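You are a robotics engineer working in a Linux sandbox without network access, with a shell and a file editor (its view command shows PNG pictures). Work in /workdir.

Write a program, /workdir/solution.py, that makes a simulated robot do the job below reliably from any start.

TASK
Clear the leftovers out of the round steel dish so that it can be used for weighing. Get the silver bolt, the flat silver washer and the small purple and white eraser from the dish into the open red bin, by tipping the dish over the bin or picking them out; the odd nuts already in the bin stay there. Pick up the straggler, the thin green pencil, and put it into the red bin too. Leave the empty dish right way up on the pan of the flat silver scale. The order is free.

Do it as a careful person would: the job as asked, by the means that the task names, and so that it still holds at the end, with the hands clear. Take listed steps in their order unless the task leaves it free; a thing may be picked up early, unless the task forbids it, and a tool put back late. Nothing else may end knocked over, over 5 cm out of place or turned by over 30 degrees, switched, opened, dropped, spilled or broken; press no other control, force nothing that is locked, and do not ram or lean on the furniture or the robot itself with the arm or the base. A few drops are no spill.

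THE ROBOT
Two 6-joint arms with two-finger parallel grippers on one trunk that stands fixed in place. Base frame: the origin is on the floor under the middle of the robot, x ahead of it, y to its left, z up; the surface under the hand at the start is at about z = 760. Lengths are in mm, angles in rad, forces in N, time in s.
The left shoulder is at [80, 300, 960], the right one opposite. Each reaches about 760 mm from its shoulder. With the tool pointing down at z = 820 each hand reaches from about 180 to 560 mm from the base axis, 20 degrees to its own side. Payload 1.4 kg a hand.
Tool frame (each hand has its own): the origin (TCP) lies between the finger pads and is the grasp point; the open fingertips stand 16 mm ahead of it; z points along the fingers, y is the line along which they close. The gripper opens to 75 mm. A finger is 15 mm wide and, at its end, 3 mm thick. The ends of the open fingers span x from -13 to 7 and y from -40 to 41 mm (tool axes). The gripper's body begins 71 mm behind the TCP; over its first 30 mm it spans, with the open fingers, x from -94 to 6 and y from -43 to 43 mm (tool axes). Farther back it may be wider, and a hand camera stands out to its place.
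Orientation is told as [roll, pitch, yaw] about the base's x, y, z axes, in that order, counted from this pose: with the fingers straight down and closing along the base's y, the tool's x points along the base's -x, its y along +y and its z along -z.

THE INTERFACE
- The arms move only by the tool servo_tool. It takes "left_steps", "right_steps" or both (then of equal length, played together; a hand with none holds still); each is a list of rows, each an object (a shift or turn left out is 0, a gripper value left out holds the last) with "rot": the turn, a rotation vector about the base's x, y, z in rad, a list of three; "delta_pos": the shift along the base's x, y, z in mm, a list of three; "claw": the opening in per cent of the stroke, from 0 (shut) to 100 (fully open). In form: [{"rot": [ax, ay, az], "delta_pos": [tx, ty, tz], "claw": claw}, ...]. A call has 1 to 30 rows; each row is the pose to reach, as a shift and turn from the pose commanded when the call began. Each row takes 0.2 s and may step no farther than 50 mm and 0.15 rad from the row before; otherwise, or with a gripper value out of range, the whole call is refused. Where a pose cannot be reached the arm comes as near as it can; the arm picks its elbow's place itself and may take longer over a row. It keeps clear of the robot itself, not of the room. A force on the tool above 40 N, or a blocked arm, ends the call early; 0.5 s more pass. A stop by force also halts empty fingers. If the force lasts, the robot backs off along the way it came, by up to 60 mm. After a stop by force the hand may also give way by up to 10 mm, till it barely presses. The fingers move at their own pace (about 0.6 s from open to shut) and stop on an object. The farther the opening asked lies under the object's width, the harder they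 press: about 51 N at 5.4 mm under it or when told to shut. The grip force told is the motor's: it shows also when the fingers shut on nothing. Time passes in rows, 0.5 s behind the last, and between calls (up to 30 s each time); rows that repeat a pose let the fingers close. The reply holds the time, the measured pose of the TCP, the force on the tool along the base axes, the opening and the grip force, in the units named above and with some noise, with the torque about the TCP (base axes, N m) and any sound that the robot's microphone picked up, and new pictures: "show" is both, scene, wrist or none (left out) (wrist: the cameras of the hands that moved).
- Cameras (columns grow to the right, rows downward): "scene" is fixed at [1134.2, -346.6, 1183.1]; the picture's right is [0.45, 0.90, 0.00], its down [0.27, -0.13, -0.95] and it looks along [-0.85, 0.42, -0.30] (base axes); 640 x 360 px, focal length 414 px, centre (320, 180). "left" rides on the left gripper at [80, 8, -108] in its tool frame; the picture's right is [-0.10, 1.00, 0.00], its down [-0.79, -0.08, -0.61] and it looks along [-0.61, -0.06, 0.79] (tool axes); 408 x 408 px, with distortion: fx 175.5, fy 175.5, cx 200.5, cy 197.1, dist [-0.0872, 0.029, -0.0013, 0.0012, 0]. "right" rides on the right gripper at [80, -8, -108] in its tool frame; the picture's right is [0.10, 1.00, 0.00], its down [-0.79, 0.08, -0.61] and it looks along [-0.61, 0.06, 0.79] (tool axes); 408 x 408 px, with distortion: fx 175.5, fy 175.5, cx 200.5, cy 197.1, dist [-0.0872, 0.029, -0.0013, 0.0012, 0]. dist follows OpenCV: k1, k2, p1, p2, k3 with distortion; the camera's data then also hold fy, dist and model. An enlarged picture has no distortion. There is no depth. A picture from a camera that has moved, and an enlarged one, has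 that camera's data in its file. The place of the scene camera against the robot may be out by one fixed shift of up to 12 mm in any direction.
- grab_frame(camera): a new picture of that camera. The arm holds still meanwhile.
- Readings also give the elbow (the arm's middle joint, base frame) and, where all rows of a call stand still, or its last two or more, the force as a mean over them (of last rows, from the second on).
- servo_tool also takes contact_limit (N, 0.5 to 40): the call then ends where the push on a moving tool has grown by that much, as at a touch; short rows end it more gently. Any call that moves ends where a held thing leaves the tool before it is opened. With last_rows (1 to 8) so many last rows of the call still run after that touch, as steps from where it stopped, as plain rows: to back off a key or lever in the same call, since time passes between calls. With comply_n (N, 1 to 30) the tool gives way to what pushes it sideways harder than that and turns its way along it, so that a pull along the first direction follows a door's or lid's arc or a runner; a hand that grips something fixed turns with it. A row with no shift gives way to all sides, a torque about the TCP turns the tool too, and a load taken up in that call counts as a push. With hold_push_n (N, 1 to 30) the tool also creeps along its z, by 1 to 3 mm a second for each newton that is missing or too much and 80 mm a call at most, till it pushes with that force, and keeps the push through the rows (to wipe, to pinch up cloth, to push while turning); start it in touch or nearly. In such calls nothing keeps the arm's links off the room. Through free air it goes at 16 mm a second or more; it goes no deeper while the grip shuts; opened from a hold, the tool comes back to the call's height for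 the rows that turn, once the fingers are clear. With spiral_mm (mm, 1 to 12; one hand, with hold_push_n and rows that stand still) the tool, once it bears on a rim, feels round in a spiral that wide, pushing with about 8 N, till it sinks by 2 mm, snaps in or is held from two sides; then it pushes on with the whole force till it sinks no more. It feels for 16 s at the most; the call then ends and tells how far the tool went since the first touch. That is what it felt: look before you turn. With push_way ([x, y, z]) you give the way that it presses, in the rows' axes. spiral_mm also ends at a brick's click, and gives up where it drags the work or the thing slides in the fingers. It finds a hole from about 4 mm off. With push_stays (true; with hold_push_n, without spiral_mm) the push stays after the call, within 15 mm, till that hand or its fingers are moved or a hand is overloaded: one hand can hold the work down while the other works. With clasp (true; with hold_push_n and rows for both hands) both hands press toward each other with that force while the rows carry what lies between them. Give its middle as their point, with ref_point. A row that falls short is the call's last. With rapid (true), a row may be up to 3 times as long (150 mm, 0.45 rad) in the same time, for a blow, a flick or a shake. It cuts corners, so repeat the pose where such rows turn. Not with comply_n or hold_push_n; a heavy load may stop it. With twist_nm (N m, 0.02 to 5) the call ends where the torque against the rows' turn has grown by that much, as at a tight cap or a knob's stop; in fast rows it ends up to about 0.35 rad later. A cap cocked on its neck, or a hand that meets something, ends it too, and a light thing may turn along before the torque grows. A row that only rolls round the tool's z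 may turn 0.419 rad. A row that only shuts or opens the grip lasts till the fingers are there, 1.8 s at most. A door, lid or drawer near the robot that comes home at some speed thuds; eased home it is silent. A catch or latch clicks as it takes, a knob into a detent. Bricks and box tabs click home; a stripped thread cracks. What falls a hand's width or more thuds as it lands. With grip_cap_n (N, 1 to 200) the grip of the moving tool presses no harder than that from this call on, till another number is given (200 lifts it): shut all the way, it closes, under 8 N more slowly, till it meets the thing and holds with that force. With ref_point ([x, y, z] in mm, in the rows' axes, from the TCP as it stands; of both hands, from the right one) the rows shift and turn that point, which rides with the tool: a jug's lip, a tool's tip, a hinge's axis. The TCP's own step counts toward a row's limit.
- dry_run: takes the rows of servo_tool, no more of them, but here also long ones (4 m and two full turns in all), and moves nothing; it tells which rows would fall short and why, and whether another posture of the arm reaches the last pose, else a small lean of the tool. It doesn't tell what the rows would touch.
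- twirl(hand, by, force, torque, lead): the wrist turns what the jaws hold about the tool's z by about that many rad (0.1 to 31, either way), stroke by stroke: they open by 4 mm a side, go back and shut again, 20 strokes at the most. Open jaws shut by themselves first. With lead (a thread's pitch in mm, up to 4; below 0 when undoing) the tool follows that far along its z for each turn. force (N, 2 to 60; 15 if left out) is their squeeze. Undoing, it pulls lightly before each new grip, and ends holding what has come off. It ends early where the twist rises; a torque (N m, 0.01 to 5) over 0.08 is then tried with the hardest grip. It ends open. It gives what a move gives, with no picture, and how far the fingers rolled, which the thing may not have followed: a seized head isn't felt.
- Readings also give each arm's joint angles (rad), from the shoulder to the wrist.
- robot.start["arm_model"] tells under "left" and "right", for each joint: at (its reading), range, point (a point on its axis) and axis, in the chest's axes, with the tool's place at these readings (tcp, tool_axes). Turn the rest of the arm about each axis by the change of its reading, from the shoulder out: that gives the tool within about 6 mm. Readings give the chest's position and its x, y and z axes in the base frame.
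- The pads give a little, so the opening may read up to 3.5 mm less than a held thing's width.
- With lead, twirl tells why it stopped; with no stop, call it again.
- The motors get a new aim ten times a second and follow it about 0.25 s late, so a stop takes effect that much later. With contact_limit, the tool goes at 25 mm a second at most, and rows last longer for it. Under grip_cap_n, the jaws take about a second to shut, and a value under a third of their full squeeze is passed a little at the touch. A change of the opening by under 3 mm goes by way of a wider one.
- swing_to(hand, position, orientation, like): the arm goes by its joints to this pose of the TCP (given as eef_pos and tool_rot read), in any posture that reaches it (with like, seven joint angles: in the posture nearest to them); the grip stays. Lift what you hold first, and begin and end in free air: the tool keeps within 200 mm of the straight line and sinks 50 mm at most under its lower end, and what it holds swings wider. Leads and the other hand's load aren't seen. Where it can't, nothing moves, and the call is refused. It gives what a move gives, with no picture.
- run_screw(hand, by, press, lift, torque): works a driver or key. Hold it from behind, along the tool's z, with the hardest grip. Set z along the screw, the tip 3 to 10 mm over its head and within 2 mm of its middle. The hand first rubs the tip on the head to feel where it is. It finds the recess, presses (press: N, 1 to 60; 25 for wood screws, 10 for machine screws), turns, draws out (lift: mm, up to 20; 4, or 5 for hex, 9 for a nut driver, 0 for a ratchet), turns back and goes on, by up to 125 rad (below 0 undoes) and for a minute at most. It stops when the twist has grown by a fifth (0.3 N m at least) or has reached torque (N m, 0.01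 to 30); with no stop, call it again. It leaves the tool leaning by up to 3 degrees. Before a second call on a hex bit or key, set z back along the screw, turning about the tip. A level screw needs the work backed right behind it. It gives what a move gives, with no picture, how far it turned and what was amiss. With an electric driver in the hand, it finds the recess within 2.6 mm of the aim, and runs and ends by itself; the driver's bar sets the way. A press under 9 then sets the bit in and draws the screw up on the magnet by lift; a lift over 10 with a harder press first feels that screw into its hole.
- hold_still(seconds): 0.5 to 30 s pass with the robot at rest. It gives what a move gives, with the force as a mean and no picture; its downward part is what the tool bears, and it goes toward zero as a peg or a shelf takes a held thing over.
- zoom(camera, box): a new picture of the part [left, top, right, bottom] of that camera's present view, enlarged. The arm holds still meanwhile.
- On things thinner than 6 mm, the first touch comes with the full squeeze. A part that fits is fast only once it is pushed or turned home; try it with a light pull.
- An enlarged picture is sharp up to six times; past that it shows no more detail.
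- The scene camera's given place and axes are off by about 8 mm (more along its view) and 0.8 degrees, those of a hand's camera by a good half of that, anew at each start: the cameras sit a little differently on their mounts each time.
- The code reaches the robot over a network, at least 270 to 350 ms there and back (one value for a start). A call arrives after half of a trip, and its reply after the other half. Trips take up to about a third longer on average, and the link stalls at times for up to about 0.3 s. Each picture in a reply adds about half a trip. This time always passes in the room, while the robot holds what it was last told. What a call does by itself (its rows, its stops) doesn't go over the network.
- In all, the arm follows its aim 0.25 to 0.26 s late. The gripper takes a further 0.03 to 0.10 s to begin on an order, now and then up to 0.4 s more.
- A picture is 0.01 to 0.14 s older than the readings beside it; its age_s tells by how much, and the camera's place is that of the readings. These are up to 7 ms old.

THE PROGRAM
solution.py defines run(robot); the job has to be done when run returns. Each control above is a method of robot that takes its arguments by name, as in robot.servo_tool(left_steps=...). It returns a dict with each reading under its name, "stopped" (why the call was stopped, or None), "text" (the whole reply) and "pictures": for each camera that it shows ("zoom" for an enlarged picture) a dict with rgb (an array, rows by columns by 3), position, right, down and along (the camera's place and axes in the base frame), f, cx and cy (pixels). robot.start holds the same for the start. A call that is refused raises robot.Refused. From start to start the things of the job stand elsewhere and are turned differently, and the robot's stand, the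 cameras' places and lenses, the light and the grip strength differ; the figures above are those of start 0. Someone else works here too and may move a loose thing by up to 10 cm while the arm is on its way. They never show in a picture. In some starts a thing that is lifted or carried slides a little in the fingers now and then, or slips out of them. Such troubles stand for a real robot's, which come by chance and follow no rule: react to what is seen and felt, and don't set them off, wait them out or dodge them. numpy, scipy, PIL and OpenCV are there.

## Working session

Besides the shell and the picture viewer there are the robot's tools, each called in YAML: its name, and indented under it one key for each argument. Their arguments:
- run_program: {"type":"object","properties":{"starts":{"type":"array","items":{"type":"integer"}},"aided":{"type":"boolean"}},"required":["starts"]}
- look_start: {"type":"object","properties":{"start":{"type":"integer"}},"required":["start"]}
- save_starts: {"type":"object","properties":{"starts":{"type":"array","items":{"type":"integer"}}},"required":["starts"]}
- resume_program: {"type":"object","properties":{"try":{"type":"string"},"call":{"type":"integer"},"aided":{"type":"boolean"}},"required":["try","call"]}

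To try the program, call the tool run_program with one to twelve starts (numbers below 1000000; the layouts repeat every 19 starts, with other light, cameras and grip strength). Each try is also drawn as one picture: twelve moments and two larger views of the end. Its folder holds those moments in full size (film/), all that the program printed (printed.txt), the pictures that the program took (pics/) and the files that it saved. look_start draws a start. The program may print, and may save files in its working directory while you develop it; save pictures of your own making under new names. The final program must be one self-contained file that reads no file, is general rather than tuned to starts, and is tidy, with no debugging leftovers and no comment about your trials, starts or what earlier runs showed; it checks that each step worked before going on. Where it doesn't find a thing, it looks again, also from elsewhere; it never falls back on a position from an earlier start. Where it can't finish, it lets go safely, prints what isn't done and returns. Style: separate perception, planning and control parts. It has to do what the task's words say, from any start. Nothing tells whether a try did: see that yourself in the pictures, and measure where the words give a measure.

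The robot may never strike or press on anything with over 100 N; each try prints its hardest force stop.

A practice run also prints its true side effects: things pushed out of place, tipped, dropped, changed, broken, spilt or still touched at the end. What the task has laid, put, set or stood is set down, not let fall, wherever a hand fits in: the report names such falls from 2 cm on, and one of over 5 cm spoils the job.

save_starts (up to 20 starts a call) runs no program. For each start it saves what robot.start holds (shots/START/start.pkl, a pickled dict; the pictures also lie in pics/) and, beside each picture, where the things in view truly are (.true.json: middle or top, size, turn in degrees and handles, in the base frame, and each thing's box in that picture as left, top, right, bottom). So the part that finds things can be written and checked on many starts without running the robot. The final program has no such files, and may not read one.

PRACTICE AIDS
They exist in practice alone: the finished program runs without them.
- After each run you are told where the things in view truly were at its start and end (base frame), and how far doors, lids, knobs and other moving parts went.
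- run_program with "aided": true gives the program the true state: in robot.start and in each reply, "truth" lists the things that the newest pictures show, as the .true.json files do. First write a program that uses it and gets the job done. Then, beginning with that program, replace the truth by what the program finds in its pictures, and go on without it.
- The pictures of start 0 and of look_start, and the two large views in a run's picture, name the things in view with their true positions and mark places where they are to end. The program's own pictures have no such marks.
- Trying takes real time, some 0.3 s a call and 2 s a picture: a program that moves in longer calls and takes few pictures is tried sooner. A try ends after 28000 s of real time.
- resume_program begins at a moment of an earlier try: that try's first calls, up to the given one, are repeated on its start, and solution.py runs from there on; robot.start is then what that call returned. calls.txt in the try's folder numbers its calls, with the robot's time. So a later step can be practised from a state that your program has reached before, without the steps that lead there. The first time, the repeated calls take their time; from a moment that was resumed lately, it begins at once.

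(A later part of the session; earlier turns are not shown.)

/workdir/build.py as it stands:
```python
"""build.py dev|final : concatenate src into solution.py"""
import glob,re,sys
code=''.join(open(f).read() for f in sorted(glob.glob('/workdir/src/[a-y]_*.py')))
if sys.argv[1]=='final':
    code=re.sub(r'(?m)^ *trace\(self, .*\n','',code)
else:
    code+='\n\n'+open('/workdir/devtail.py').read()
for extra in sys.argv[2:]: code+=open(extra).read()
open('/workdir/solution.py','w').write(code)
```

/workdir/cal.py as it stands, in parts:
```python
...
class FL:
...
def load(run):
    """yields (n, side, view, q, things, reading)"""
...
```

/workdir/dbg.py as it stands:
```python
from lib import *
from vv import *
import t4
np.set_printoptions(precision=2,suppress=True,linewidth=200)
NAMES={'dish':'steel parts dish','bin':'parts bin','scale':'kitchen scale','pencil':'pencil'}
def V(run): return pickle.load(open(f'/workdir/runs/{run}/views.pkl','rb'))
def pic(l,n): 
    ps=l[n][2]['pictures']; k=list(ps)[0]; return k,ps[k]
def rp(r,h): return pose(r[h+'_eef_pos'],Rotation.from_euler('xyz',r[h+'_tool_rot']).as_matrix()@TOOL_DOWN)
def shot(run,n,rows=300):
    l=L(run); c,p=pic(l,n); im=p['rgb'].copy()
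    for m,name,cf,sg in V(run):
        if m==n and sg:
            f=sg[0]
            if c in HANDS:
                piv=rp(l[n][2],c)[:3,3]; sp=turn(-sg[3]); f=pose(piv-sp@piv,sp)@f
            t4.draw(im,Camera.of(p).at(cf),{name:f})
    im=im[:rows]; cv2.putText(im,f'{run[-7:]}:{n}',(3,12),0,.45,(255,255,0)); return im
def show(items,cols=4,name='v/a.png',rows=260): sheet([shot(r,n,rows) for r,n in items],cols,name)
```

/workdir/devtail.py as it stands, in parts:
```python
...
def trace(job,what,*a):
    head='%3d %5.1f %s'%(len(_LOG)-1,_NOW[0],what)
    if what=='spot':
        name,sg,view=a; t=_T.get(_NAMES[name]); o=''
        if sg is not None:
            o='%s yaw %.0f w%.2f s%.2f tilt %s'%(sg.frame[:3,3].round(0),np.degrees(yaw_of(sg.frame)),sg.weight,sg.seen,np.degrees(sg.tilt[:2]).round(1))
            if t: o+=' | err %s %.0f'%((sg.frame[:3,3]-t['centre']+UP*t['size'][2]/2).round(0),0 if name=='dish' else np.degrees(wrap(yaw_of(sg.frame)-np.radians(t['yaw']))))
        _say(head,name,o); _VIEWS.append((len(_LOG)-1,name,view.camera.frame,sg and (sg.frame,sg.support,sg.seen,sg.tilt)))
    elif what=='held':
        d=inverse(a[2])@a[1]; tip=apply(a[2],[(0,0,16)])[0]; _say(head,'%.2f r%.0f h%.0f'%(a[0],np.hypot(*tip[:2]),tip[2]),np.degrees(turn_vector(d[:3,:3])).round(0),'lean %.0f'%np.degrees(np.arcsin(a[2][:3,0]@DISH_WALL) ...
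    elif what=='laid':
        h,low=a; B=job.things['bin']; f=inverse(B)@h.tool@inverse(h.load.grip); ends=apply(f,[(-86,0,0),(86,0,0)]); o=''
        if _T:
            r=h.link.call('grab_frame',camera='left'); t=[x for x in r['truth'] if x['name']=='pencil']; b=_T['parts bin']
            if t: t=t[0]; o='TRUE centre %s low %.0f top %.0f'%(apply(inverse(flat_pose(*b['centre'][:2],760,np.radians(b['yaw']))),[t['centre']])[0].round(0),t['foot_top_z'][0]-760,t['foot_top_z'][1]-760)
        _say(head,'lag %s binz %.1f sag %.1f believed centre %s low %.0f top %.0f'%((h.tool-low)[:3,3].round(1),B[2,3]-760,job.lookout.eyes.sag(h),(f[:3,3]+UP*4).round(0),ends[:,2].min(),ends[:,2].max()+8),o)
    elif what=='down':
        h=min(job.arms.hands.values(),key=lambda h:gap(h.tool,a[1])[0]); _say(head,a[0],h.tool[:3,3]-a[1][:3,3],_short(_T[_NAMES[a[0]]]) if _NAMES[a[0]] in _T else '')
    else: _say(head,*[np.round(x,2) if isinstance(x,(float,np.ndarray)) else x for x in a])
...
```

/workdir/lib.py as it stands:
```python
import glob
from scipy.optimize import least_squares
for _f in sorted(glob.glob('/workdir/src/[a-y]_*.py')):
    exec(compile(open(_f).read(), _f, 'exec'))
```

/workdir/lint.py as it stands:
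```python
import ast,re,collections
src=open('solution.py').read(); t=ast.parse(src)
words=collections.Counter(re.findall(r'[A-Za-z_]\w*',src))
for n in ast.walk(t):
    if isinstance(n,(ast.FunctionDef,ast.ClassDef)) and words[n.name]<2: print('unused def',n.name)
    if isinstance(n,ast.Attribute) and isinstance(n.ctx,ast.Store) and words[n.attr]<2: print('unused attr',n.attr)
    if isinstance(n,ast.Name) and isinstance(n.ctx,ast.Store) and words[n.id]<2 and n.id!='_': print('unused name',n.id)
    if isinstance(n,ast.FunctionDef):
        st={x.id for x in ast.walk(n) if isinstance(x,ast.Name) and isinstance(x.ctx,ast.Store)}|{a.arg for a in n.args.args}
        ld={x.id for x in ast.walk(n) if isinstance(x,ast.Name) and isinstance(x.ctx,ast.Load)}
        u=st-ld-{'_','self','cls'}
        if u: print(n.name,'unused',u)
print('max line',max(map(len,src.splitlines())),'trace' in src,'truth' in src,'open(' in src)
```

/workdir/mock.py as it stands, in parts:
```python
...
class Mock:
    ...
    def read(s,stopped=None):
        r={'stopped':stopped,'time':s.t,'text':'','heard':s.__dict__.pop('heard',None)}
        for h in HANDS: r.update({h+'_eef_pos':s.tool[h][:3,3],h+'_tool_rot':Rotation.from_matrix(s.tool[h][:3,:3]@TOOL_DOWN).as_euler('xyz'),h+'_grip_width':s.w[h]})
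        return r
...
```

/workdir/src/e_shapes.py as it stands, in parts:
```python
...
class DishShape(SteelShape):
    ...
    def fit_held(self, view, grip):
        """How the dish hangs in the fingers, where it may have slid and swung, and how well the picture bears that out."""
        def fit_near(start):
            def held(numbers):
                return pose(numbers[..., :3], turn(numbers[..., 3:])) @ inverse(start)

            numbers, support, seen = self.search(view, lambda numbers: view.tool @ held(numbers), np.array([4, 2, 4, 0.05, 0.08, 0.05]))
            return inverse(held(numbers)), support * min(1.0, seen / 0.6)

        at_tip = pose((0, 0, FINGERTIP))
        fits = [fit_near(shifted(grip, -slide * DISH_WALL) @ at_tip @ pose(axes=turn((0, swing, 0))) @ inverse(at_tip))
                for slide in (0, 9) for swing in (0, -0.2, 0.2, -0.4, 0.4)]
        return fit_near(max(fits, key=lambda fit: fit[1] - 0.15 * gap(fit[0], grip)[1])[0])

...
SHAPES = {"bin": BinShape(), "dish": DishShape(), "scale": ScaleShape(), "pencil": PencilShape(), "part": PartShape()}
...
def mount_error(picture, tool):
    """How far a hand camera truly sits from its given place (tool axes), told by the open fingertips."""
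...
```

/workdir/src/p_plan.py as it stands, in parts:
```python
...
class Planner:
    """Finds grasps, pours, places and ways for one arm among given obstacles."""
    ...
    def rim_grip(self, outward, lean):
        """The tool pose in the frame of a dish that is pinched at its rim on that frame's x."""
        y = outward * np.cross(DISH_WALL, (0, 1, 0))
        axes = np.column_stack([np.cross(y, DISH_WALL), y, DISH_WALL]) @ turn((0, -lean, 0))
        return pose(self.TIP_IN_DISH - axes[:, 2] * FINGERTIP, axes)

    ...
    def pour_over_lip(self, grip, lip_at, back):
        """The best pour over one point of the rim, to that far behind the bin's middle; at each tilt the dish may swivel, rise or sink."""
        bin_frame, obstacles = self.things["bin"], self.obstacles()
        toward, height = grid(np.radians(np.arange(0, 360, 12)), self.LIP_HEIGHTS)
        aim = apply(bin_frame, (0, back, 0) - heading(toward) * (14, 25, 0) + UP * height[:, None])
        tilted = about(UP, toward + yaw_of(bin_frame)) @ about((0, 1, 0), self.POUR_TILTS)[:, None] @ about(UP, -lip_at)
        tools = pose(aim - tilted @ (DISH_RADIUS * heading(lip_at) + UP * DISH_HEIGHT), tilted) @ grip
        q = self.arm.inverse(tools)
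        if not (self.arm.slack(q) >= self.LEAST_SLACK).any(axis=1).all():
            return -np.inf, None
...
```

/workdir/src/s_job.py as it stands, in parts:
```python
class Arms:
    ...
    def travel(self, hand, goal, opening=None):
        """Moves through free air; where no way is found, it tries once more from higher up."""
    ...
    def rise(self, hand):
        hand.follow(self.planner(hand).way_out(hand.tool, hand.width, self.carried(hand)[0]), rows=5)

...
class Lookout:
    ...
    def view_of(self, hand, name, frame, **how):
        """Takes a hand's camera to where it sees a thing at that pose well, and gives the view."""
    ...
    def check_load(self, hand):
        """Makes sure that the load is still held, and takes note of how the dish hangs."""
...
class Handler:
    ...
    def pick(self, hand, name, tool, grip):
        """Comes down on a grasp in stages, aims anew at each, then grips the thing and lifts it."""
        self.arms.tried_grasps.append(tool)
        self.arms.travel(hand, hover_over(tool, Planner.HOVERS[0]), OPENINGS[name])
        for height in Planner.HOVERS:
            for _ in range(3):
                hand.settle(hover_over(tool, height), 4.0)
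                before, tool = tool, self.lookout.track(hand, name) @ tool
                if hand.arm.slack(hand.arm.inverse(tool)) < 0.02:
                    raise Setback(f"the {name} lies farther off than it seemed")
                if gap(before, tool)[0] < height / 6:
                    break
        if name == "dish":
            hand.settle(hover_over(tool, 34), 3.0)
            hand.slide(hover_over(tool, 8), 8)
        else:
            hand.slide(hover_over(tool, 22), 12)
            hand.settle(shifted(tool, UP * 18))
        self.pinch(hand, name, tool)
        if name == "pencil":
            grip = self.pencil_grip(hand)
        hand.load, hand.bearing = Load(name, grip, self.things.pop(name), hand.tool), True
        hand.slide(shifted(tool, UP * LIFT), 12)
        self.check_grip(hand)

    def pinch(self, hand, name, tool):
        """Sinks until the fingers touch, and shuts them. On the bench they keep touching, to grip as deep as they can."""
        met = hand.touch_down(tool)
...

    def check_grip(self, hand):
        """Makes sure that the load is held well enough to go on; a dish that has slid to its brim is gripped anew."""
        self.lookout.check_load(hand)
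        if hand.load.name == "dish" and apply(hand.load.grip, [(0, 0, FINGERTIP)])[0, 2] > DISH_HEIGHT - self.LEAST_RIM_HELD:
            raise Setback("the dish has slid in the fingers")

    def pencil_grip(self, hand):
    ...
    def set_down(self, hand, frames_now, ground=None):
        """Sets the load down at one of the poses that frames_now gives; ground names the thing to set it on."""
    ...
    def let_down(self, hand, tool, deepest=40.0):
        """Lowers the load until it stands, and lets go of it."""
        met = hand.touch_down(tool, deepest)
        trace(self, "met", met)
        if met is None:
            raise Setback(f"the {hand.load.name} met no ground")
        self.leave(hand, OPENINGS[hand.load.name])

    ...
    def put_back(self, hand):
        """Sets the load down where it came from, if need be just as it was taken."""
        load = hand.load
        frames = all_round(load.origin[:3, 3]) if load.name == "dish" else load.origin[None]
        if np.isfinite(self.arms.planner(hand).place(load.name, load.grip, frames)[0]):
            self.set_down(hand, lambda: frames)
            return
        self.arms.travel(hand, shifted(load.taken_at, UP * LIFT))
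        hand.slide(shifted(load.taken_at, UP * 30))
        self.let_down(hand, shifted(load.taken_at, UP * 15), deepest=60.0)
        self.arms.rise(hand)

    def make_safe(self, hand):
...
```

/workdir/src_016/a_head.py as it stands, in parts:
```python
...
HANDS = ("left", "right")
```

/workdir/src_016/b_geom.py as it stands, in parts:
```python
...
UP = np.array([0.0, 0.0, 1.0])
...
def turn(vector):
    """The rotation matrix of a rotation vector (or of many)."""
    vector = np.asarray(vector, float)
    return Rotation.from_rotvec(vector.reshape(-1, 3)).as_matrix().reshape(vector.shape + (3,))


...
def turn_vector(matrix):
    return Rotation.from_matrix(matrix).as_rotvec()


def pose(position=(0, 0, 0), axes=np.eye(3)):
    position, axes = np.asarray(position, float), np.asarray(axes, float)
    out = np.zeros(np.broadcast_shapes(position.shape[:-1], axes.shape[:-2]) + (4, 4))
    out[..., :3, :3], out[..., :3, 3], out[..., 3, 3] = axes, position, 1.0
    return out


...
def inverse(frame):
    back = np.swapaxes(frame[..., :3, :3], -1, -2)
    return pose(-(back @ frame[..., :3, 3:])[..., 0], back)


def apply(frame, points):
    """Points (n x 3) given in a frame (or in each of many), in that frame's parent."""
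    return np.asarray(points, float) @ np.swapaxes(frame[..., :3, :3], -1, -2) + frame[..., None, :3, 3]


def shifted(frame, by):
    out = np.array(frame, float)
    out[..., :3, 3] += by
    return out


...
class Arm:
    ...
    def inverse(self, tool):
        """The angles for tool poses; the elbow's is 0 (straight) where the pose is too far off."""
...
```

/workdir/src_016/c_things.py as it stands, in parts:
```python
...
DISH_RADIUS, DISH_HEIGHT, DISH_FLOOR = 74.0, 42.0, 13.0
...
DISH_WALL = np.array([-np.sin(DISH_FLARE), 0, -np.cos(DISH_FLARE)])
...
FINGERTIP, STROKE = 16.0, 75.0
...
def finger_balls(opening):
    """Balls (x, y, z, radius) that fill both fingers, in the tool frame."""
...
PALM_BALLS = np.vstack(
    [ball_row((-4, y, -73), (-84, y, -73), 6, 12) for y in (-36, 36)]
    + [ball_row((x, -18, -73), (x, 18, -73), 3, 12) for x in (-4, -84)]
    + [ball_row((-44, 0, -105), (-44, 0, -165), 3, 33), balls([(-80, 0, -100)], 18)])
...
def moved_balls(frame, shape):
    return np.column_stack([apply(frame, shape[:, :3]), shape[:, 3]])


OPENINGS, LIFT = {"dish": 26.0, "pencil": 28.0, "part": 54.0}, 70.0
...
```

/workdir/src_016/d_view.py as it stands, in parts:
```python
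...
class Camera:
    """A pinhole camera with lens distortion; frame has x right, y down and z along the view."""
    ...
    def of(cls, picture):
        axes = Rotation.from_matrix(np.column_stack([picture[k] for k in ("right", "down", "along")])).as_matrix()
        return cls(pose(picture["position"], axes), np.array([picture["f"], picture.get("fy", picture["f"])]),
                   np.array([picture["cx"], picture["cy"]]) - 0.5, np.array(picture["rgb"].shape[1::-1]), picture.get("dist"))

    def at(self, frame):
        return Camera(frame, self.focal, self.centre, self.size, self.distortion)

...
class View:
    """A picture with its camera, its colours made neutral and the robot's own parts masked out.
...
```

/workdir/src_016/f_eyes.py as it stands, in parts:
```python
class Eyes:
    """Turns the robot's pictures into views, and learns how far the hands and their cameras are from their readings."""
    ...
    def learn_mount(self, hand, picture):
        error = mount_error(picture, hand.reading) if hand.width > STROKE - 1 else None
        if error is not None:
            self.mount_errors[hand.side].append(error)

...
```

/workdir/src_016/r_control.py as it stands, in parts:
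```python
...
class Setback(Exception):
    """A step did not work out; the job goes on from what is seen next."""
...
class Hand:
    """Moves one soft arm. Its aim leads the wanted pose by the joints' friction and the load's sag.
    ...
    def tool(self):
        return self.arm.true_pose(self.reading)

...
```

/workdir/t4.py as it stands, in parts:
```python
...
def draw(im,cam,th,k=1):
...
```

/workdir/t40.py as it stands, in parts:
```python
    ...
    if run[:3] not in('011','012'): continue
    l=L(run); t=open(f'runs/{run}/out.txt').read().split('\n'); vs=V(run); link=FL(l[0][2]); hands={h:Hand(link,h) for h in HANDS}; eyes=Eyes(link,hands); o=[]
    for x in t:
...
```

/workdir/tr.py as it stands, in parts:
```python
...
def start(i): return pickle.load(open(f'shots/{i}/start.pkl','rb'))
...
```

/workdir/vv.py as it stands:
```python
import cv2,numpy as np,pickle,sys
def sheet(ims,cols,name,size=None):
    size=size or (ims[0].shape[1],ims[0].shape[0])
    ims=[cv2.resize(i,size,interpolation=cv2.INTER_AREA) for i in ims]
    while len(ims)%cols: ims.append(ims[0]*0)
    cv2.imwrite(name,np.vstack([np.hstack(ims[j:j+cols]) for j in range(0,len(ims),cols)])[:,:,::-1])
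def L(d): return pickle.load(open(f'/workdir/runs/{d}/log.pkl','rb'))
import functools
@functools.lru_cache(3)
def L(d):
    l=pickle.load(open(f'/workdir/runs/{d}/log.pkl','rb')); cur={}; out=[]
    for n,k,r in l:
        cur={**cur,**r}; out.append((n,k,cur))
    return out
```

View /workdir/v/a.png

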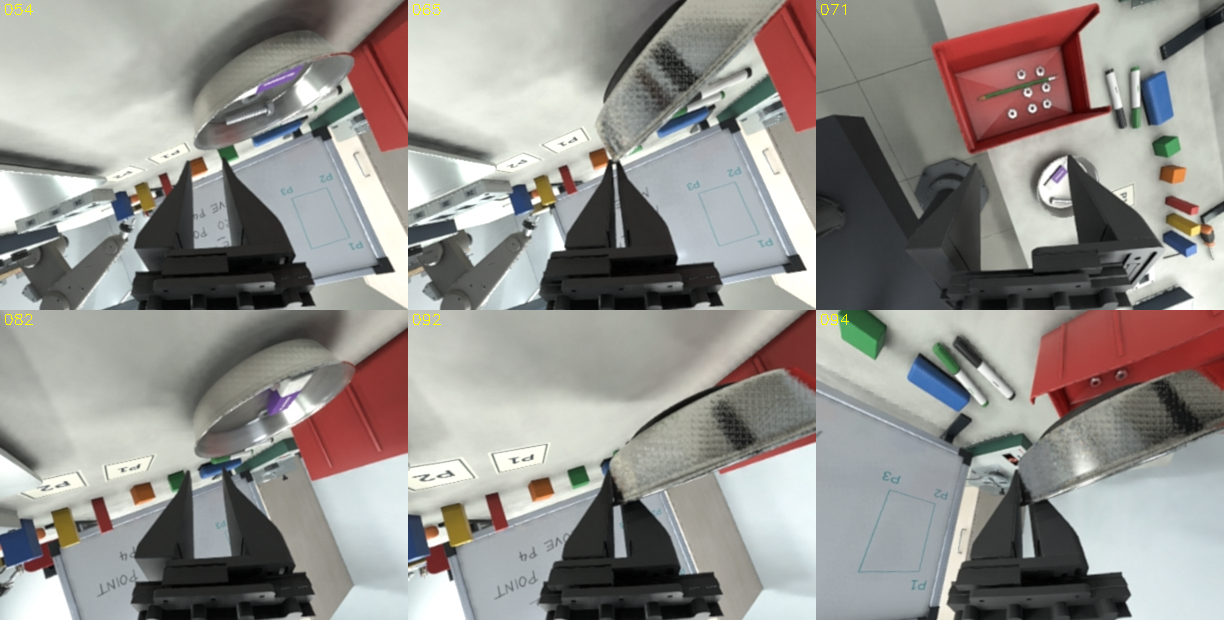

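```bash
cd /workdir && grep -h " held " runs/01[1-59]_start*/out.txt | awk '{print $4}' | sort -n | awk '{a[int($1*10)]++} END{for(k in a) print k/10,a[k]}' | sort -n | tr '\n' ';'; echo; for f in runs/01[0-59]_start*/out.txt; do awk -v f=$f '$3=="hold"{w=$5} $3=="held" && ($4<0.7 || substr($6,2)+0>27){print f,w,$0}' $f; done | cut -c6-150; grep -h " hold dish" runs/01[1-59]_start*/out.txt | awk '{a[int($5*2)/2]++} END{for(k in a) print k,a[k]}' | sort -n | tr '\n' ';'; cat cal.py | head -30
```

```text
0 2;0.6 2;0.7 14;0.8 95;0.9 92;1 33;1.1 3;
010_start12/out.txt 4.7  42 106.7 held 0.87 r70 h28 [ 1. -5.  2.] lean 42 s dish[522, -194, 843] y-180.0 t5
010_start8/out.txt 4.9  41  97.7 held 0.87 r75 h28 [-0.  0.  1.] lean 51 s dish[458, 379, 940] y-127.0 t25
010_start8/out.txt 4.9  44 106.3 held 1.02 r74 h28 [ 1.  0. -1.] lean 51 s dish[537, -219, 827] y-161.0 t7
011_start14/out.txt 4.2  59 143.3 held 0.93 r69 h28 [ 1.  3. -3.] lean 55 s dish[484, 318, 975] y-41.0 t26
011_start14/out.txt 4.2  68 162.3 held 0.97 r72 h29 [0. 0. 0.] lean 55 s dish[484, 319, 972] y-41.0 t25
011_start14/out.txt 4.2  70 169.5 held 0.93 r74 h31 [1. 0. 0.] lean 56 s dish[517, -199, 857] y-169.0 t6
012_start38/out.txt 2.6  76 179.1 held 0.84 r73 h30 [-4. -3. -4.] lean 43 s dish[526, -149, 830] y165.0 t5
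012_start43/out.txt 3.3  59 150.7 held 0.99 r72 h32 [1. 2. 4.] lean 50 s dish[511, 28, 827] y-86.0 t4
012_start43/out.txt 2.3  61 157.9 held 0.88 r74 h38 [ 1. -4. -2.] lean 46 s dish[430, 448, 941] y-129.0 t28
012_start43/out.txt 1.9  70 178.2 held 0.87 r73 h37 [1. 0. 1.] lean 46 s dish[429, 447, 938] y-129.0 t28
012_start43/out.txt 1.9  72 185.1 held 0.82 r73 h36 [-4. -1.  1.] lean 45 s dish[516, 34, 834] y-127.0 t3
012_start43/out.txt 2.3 105 259.8 held 0.98 r71 h36 [ 4.  6. -4.] lean 23 s dish[519, -263, 812] y171.0 t8
012_start44/out.txt 2.8  57 138.7 held 0.87 r68 h30 [2. 9. 3.] lean 52 s dish[488, 389, 960] y-168.0 t30
012_start44/out.txt 2.8  60 143.2 held 0.81 r73 h30 [-0.  0. -1.] lean 52 s dish[513, 374, 966] y-157.0 t26
012_start44/out.txt 2.2  65 151.8 held 0.87 r75 h29 [-3. -1.  4.] lean 50 s dish[505, 389, 973] y-163.0 t26
012_start44/out.txt 2.6  74 171.2 held 0.89 r80 h32 [2. 2. 1.] lean 52 s dish[504, 387, 973] y-163.0 t26
012_start44/out.txt 2.4  77 180.2 held 0.94 r79 h30 [-1. -0.  2.] lean 52 s dish[505, -202, 855] y-139.0 t8
012_start46/out.txt 4.0 358 824.3 held 0.62 r65 h19 [  0.  -3. -10.] lean 44 s dish[507, -240, 879] y88.0 t2
014_start66/out.txt 4.8  59 147.3 held 0.89 r70 h33 [ 1.  2. -2.] lean 57 s dish[522, -110, 845] y149.0 t1
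015_start55/out.txt 4.4  39 110.2 held 0.87 r71 h29 [ 1.  2. -3.] lean 53 s dish[507, 21, 832] y-118.0 t8
015_start59/out.txt 5.0  80 187.9 held 0.67 r62 h18 [1. 0. 0.] lean 48 s dish[437, 243, 951] y-31.0 t35
019_start73/out.txt 5.6  37 107.3 held 0.96 r79 h28 [-2.  2.  3.] lean 54 s dish[476, 533, 950] y-110.0 t31
1.5 2;2 8;2.5 27;3 21;3.5 34;4 25;4.5 63;5 31;5.5 23;6 5;from dbg import *
class FL:
    def __init__(s,r): s.reading=r
def load(run):
    """yields (n, side, view, q, things, reading)"""
    l=L(run); link=FL(l[0][2]); hands={h:Hand(link,h) for h in HANDS}; eyes=Eyes(link,hands); T={}
    for n,(name,k,r) in enumerate(l):
        link.reading=r
        for c,p in r['pictures'].items():
            if c in HANDS and n: eyes.learn_mount(hands[c],p)
    out=[]
    for n,(name,k,r) in enumerate(l):
        link.reading=r
        for t in r.get('truth',[]): T[t['name']]=t
        for c,p in r['pictures'].items():
            if c in HANDS:
                th={}
                for nm,tn in NAMES.items():
                    t=T.get(tn)
                    if t and t['tilt']<2 and t['foot_top_z'][0]<780: th[nm]=flat_pose(*t['centre'][:2],t['foot_top_z'][0],np.radians(t['yaw']))
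                out.append(dict(n=n,side=c,view=eyes.view_of(c,p),q=hands[c].angles,th=th,width=hands[c].width,arm=hands[c].arm,pic=p))
    return out
def nudged(frame,x,pivot):
    spin=turn(x[:3]); return pose(spin@(frame[:3,3]-pivot)+pivot+x[3:],spin@frame[:3,:3])
def matches(d,cam,reach,names=('bin','dish','scale')):
    v=d['view']; c0=v.camera; v.camera=cam; M=[]
    for n in names:
        if n in d['th'] and np.linalg.norm(d['th'][n][:3,3]-cam.place)<560 and not(n=='dish' and 1<d['width']<10):
            m=SHAPES[n].match(v,d['th'][n],reach)
            if m: M.append((apply(d['th'][n],SHAPES[n].outline.points[m[0]]),m[1],m[2],m[3]))
```

```bash
cd /workdir && cat > t52.py <<'E'
from dbg import *
import json
def rd(run,n,c='left'):
    j=json.load(open(f'runs/{run}/pics/{n}_{c}.json')); j['rgb']=cv2.imread(f'runs/{run}/pics/{n}_{c}.png')[:,:,::-1].copy(); j.setdefault('f',j.get('fx')); return j
s=pickle.load(open('shots/0/start.pkl','rb')); mount=inverse(rp(s,'left'))@Camera.of(s['pictures']['left']).frame
def hv(run,n,w=3.):
    p0=rd(run,'000'); sh=mount_error(p0,Camera.of(p0).frame@inverse(mount))
    p=rd(run,n); cam=Camera.of(p); tool=cam.frame@inverse(mount); cam=cam.at(tool@shifted(mount,sh))
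    return p,View(p,cam,moved_balls(tool,np.vstack([finger_balls(w),PALM_BALLS])),Eyes.LATER_DOUBTS,tool)
if __name__=='__main__':
  ims=[]
  for n in('065','092'):
    p,v=hv('016_start104',n); best=None
    for o in(-1,1):
      for lean in(20,35,48):
        g0=Planner.rim_grip(Planner,o,np.radians(lean)); g,sup=SHAPES['dish'].fit_held(v,g0); tip=apply(g,[(0,0,16)])[0]
        print(n,o,lean,'%.2f r%.0f h%.0f'%(sup,np.hypot(*tip[:2]),tip[2]),np.degrees(turn_vector((inverse(g)@g0)[:3,:3])).round(0))
        if best is None or sup>best[0]: best=(sup,g)
    im=p['rgb'].copy(); t4.draw(im,v.camera,{'dish':v.tool@inverse(best[1])}); ims.append(cv2.resize(im[:260,100:],None,fx=2,fy=2))
  sheet(ims,2,'v/a.png')
E
python t52.py; grep -h " held " runs/01[1-59]_start*/out.txt | awk '$4<0.1' | head -3
```

```text
Traceback (most recent call last):
  File "/workdir/t52.py", line 13, in <module>
    p,v=hv('016_start104',n); best=None
        ~~^^^^^^^^^^^^^^^^^^
  File "/workdir/t52.py", line 8, in hv
    p=rd(run,n); cam=Camera.of(p); tool=cam.frame@inverse(mount); cam=cam.at(tool@shifted(mount,sh))
                                                                                  ~~~~~~~^^^^^^^^^^
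  File "/workdir/src/b_geom.py", line 70, in shifted
    out[..., :3, 3] += by
numpy._core._exceptions._UFuncOutputCastingError: Cannot cast ufunc 'add' output from dtype('O') to dtype('float64') with casting rule 'same_kind'
```

View /workdir/v/a.png

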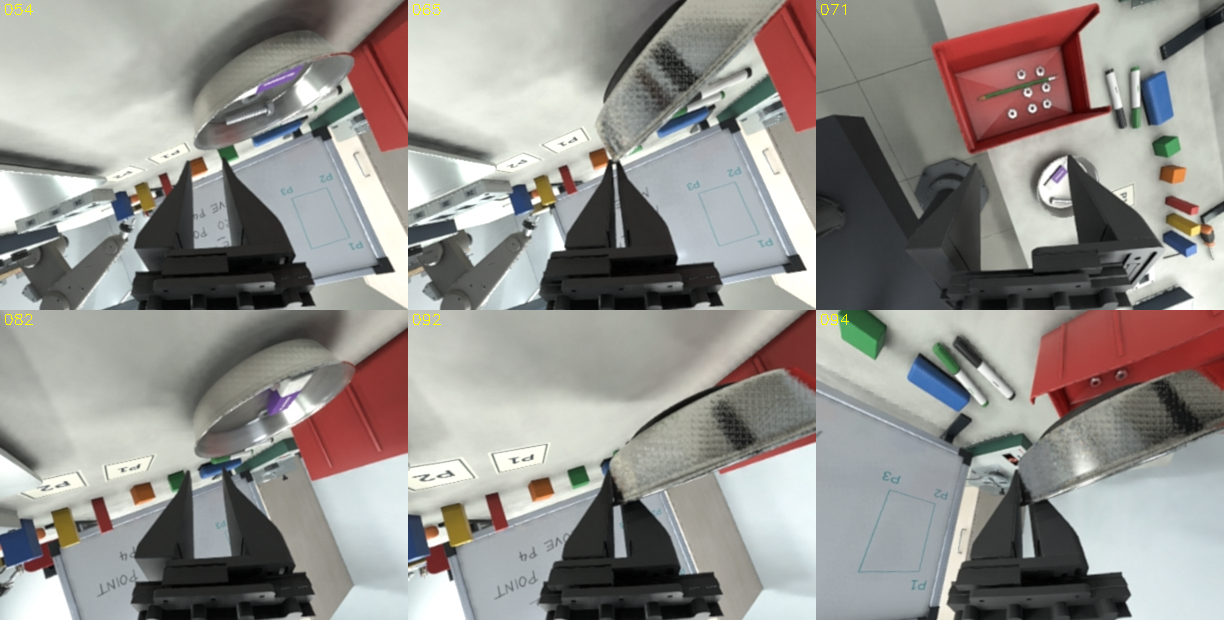

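```bash
cd /workdir && python - <<'E'
s=open('t52.py').read()
s=s.replace("p0=rd(run,'000'); sh=mount_error(p0,Camera.of(p0).frame@inverse(mount))","sh=np.median([e for f in glob.glob(f'runs/{run}/pics/*_left.png') for p0 in [rd(run,f[-12:-9])] for e in [mount_error(p0,Camera.of(p0).frame@inverse(mount))] if e is not None],axis=0)")
open('t52.py','w').write(s)
E
python t52.py
```

```text
065 -1 20 0.60 r73 h38 [ 2. 34.  2.]
065 -1 35 0.71 r70 h38 [ 5. 18.  5.]
065 -1 48 0.62 r70 h32 [8. 3. 1.]
065 1 20 0.62 r67 h23 [ 3. 29. -2.]
065 1 35 0.62 r66 h23 [ 3. 14. -3.]
065 1 48 0.63 r66 h23 [ 3.  1. -3.]
092 -1 20 0.91 r65 h20 [-2. 29. -1.]
092 -1 35 0.90 r65 h20 [-2. 13. -0.]
092 -1 48 0.90 r65 h20 [-2.  1.  0.]
092 1 20 0.18 r65 h12 [ 3. 23. -1.]
092 1 35 0.22 r65 h12 [ 1.  9. -5.]
092 1 48 0.23 r64 h19 [0. 8. 0.]
```

```bash
cd /workdir && python - <<'E'
s=open('src/e_shapes.py').read()
s=s.replace('''        """How the dish hangs in the fingers, where it may have slid and swung, and how well the picture bears that out."""''','''        """How the dish hangs in the fingers, and how well the picture bears that out.

        It may have slid and swung there; held by its brim alone, it droops.
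        """''')
s=s.replace('''        at_tip = pose((0, 0, FINGERTIP))
        fits = [fit_near(shifted(grip, -slide * DISH_WALL) @ at_tip @ pose(axes=turn((0, swing, 0))) @ inverse(at_tip))
                for slide in (0, 9) for swing in (0, -0.2, 0.2, -0.4, 0.4)]
''','''        def turned(slide, swing, droop):
            tip = apply(grip, [(0, 0, FINGERTIP)])[0] - slide * DISH_WALL
            axes = turn((0, droop, 0)) @ grip[:3, :3] @ turn((0, swing, 0))
            return pose(tip - axes[:, 2] * FINGERTIP, axes)

        starts = [(slide, swing, 0) for slide in (0, 9) for swing in (0, -0.2, 0.2, -0.4, 0.4)]
        starts += [(20, swing, droop) for swing in (0, -0.3, 0.3) for droop in (0.15, 0.35)]
        fits = [fit_near(turned(*start)) for start in starts]
''')
open('src/e_shapes.py','w').write(s)
s=open('t52.py').read()
s=s.replace("for o in(-1,1)","for o in(-1,)").replace("for lean in(20,35,48)","for lean in(48,)")
open('t52.py','w').write(s)
E
time python t52.py
```

```text
065 -1 48 0.79 r73 h41 [ 15.  10. -17.]
092 -1 48 0.90 r65 h20 [-2.  1.  0.]
real	0m3.984s
user	0m3.910s
sys	0m0.316s
```

View /workdir/v/a.png

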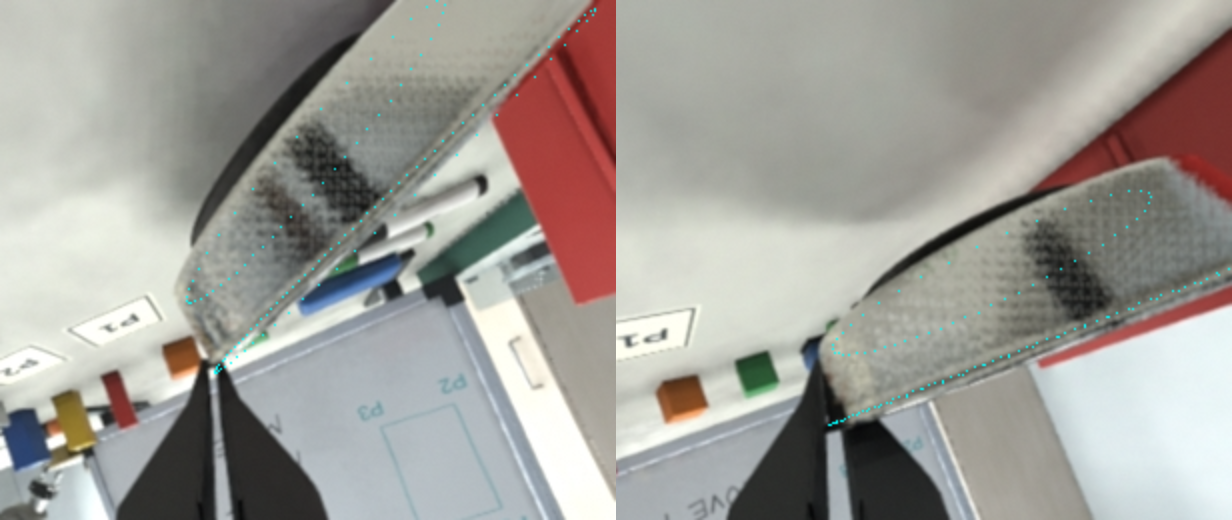

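```bash
cd /workdir && python - <<'E'
s=open('src/s_job.py').read()
s=s.replace('''        hand.slide(shifted(tool, UP * LIFT), 12)
        self.check_grip(hand)
''','''        hand.slide(shifted(tool, UP * LIFT), 12)
        if not self.holds_well(hand):
            self.undo_lift(hand)
            raise Setback(f"the {name} has slid in the fingers")
''')
s=s.replace('''    def check_grip(self, hand):
        """Makes sure that the load is held well enough to go on; a dish that has slid to its brim is gripped anew."""
        self.lookout.check_load(hand)
        if hand.load.name == "dish" and apply(hand.load.grip, [(0, 0, FINGERTIP)])[0, 2] > DISH_HEIGHT - self.LEAST_RIM_HELD:
            raise Setback("the dish has slid in the fingers")
''','''    def holds_well(self, hand):
        """Whether the load is held well enough to go on; a dish that has slid to its brim is not."""
        self.lookout.check_load(hand)
        return hand.load.name != "dish" or apply(hand.load.grip, [(0, 0, FINGERTIP)])[0, 2] <= DISH_HEIGHT - self.LEAST_RIM_HELD

    def undo_lift(self, hand):
        """Lowers the load onto the place that it is lifted from."""
        hand.slide(shifted(hand.load.taken_at, UP * 35))
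        self.let_down(hand, shifted(hand.load.taken_at, UP * 25), deepest=70.0)
''')
s=s.replace('''            self.check_grip(hand)
            if not self.lookout.confirm''','''            if not self.holds_well(hand):
                raise Setback("the dish has slid in the fingers")
            if not self.lookout.confirm''')
s=s.replace('''            self.set_down(hand, lambda: frames)
            return
        self.arms.travel(hand, shifted(load.taken_at, UP * LIFT))
        hand.slide(shifted(load.taken_at, UP * 30))
        self.let_down(hand, shifted(load.taken_at, UP * 15), deepest=60.0)
        self.arms.rise(hand)
''','''            self.set_down(hand, lambda: frames)
        else:
            self.arms.travel(hand, shifted(load.taken_at, UP * LIFT))
            self.undo_lift(hand)
            self.arms.rise(hand)
''')
open('src/s_job.py','w').write(s)
E
cat > t53.py <<'E'
from cal import *
import os
for run in sys.argv[1:]:
    l=L(run); link=FL(l[0][2]); hands={h:Hand(link,h) for h in HANDS}; eyes=Eyes(link,hands); g=None
    ev={}
    for ln in open(f'runs/{run}/out.txt'):
        w=ln.split()
        if len(w)>3 and w[2]=='held' and w[0].isdigit(): ev[int(w[0])]=(float(w[3]),int(w[5][1:]),int(w[w.index('lean')+1]))
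        if len(w)>3 and w[2]=='shut' and w[3]=='dish': ev[int(w[0])]=None
    out=[]
    for n,(name,k,r) in enumerate(l):
        link.reading=r
        if n in ev and ev[n] is None: g=None
        if name=='grab_frame' and k['camera'] in HANDS:
            c=k['camera']; eyes.learn_mount(hands[c],r['pictures'][c])
            if ev.get(n):
                v=eyes.view_of(c,r['pictures'][c],False); s0,h0,le=ev[n]
                le=min((20,35,48),key=lambda x:abs(x-abs(le)))
                g,s=max([SHAPES['dish'].fit_held(v,x) for x in([g] if g is not None else [Planner.rim_grip(Planner,o,np.radians(le)) for o in(-1,1)])],key=lambda f:f[1])
                h=apply(g,[(0,0,16)])[0,2]; out.append(f'{h0}>{h:.0f}'+('!!' if abs(h-h0)>5 else ''))
    print(run[-7:],' '.join(out),flush=True)
E
export OMP_NUM_THREADS=1 OPENBLAS_NUM_THREADS=1; cd runs; A=$(ls -d 019_* 015_*); B=$(ls -d 01[1234]_* | grep -v start46); cd ..; python t53.py $A > v/m1.txt 2>&1 & python t53.py $B > v/m2.txt 2>&1; wait; cat v/m1.txt v/m2.txt | cut -c1-140
```

```text
start43 17>17 21>21 22>22 20>20 18>18 19>19
start50 23>23 18>18 18>18 17>17 18>18 16>16 14>14 22>22
start52 15>15 18>18 19>19 18>18 16>16 15>15
start54 21>21 17>17 17>17 17>17 21>21
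start55 23>23 27>27 27>27 29>29 15>15 17>17
start59 21>21 20>20 20>20 18>18 23>23 15>15 16>16
start62 15>15 14>14 14>14 12>12 14>14 18>18
start65 19>19 21>21 22>22 26>26 19>19 17>17
start67 22>22 25>25 23>23 22>22 24>24
start68 24>24 23>23 20>20 27>27 15>15 13>13
start69 21>21 23>23 17>17 23>23 27>27
start70 17>17 14>14 16>16 19>19 18>18 17>17
start71 14>14 10>10 10>10 10>10 15>15 16>16
start73 20>20 22>22 28>28 23>23 26>26
start74 22>22 18>18 18>18 22>22 15>15 23>23
start76 10>10 10>10 11>11 22>22 17>17 19>19
start80 14>14 18>18 19>19 16>16 17>17
start84 16>16 19>19 19>19 23>23 17>17 12>12
start13 21>21 19>19 20>20 21>21
start14 23>23 28>28 29>29 31>31
start15 14>14 18>18 18>18 23>23
start16 16>18 18>28!! 16>29!! 15>21!!
start17 21>21 24>24 25>25 24>24 14>-2!! 17>15
start18 20>20 22>22 19>19 18>18 18>18
start27 18>18 16>16 18>18 20>20 21>21 19>19 18>18
start28 9>9 12>12 12>12 14>14 9>9 16>16 15>15
start38 11>11 12>12 11>11 18>18 30>38!!
start39 16>16 17>17 17>17 16>16
start41 20>20 19>19 19>19 18>18
start42 4>3 11>10 12>11 11>11 16>16 13>13
start43 32>32 38>38 37>37 36>36 15>15 36>37
start44 10>10 30>30 30>30 29>29 32>29 30>30
start45 17>17 18>18 18>18 19>19
start47 17>17 17>17
start48 23>23 25>25 18>18 21>21 21>21 22>22 19>19 17>17 22>22 26>43!! 27>43!!
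start49 20>20 24>24
start51 17>17 18>18 17>17 18>18 17>17 24>24 24>24 18>18 18>18
start57 18>18 23>23
start58 17>17 21>21
start66 27>27 33>33 19>19 19>19
```

```bash
cd /workdir && python - <<'E'
s=open('t53.py').read()
s=s.replace("out.append(f'{h0}>{h:.0f}'+('!!' if abs(h-h0)>5 else ''))","""out.append(f'{h0}>{h:.0f}'+('!!' if abs(h-h0)>5 else ''))
                if abs(h-h0)>5:
                    im=r['pictures'][c]['rgb'].copy(); t4.draw(im,v.camera,{'dish':v.tool@inverse(g)}); im=im[:260].copy(); cv2.putText(im,f'{run[-2:]} {n} {s0}>{s:.2f} h{h0}>{h:.0f} w{hands[c].width}',(3,250),0,.5,(255,255,0)); ims.append(im)""").replace("for run in sys.argv","ims=[]\nfor run in sys.argv")
s+="if ims: sheet(ims,3,'v/a.png')\n"
open('t53.py','w').write(s)
E
python t53.py 011_start16 011_start17 012_start38 013_start48
```

```text
start16 16>18 18>28!! 16>29!! 15>21!!
start17 21>21 24>24 25>25 24>24 14>-2!! 17>15
start38 11>11 12>12 11>11 18>18 30>38!!
start48 23>23 25>25 18>18 21>21 21>21 22>22 19>19 17>17 22>22 26>43!! 27>43!!
```

View /workdir/v/a.png

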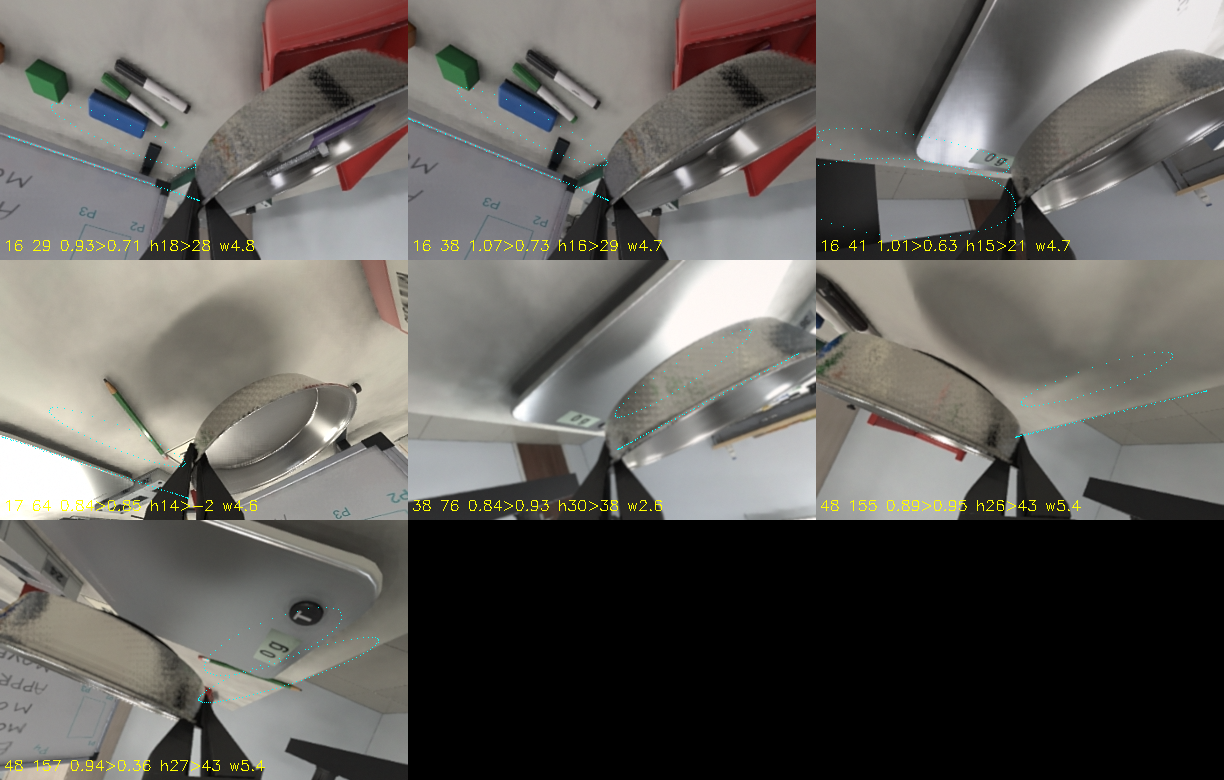

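```bash
cd /workdir && python - <<'E'
s=open('src/e_shapes.py').read()
s=s.replace('''        starts = [(slide, swing, 0) for slide in (0, 9) for swing in (0, -0.2, 0.2, -0.4, 0.4)]
        starts += [(20, swing, droop) for swing in (0, -0.3, 0.3) for droop in (0.15, 0.35)]
        fits = [fit_near(turned(*start)) for start in starts]
''','''        fits = [fit_near(turned(slide, swing, 0)) for slide in (0, 9) for swing in (0, -0.2, 0.2, -0.4, 0.4)]
        if max(support for _, support in fits) < 0.75:
            fits += [fit_near(turned(20, swing, droop)) for swing in (0, -0.3, 0.3) for droop in (0.15, 0.35)]
''')
open('src/e_shapes.py','w').write(s)
E
python t52.py; python t53.py 012_start38 015_start59 015_start52; for e in none slipdish,slippencil swingdish,movebin; do echo $e; ./pm.sh $e 0 18 | sort -n | grep -v "ok [0-9s/]* *$" | sed 's/ | fall pencil [0-9]*//; s/fall pencil [0-9]* | //; s/fall pencil [0-9]*//' | grep -v "ok [0-9s/]* *$" | cut -c1-130 | awk '{k=$0; sub(/^[0-9]+ /,"",k); sub(/[0-9]+s\/[0-9]+/,"",k); gsub(/[0-9]+/,"",k); a[k]=a[k]" "$1} END{for(k in a) print k,":",a[k]}'; done
```

```text
065 -1 48 0.79 r73 h41 [ 15.  10. -17.]
092 -1 48 0.90 r65 h20 [-2.  1.  0.]
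start38 11>11 12>12 11>11 18>18 30>38!!
start59 21>21 20>20 20>20 18>18 23>23 15>15 16>16
start52 15>15 18>18 19>19 18>18 16>16 15>15
none
slipdish,slippencil
ok  fall dish  | the dish slipped out | the pencil slipped out |  :  8 12 16 17
ok  the pencil slipped out | fall dish  | the dish slipped out :  0 1 2 3 4 5 6 7 9 10 11 13 14 15 18
swingdish,movebin
Still running in the background as job /tmp/bash_jobs.1000/9c39f842e784 (pid 7779).
```

```bash
cd /workdir && tail -6 /tmp/bash_jobs.1000/9c39f842e784/stdout; python build.py final && python lint.py; grep -c trace solution.py; wc -l solution.py; awk 'length>140' solution.py | wc -l; rm -rf src_020; cp -r src src_020; cp solution.py final_020.py
```

```text
slipdish,slippencil
ok  fall dish  | the dish slipped out | the pencil slipped out |  :  8 12 16 17
ok  the pencil slipped out | fall dish  | the dish slipped out :  0 1 2 3 4 5 6 7 9 10 11 13 14 15 18
swingdish,movebin
ok  the left hand cannot set the dish down there | fall dish  :  8
ok  the hand does not fit into the bin :  4
showing unused {'frame', 'view'}
guesses unused {'low', 'high'}
max line 141 False False False
0
2026 solution.py
1
```

```bash
cd /workdir && awk 'length>140' solution.py; python - <<'E'
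s=open('src/p_plan.py').read()
s=s.replace('''"""The best pour over one point of the rim, to that far behind the bin's middle; at each tilt the dish may swivel, rise or sink."""''','''"""The best pour over one point of the rim, to that far behind the bin's middle.

        At each tilt the dish may swivel, rise or sink.
        """''')
open('src/p_plan.py','w').write(s)
E
python build.py final && python lint.py; rm -rf src_020; cp -r src src_020; cp solution.py final_020.py
```

```text
        return np.flatnonzero((line == 0) | ((line == 1) & (radius < DISH_RADIUS - 5)) | ((line == 2) & facing & (radius > DISH_RADIUS + 5)))
showing unused {'view', 'frame'}
guesses unused {'high', 'low'}
max line 141 False False False
```

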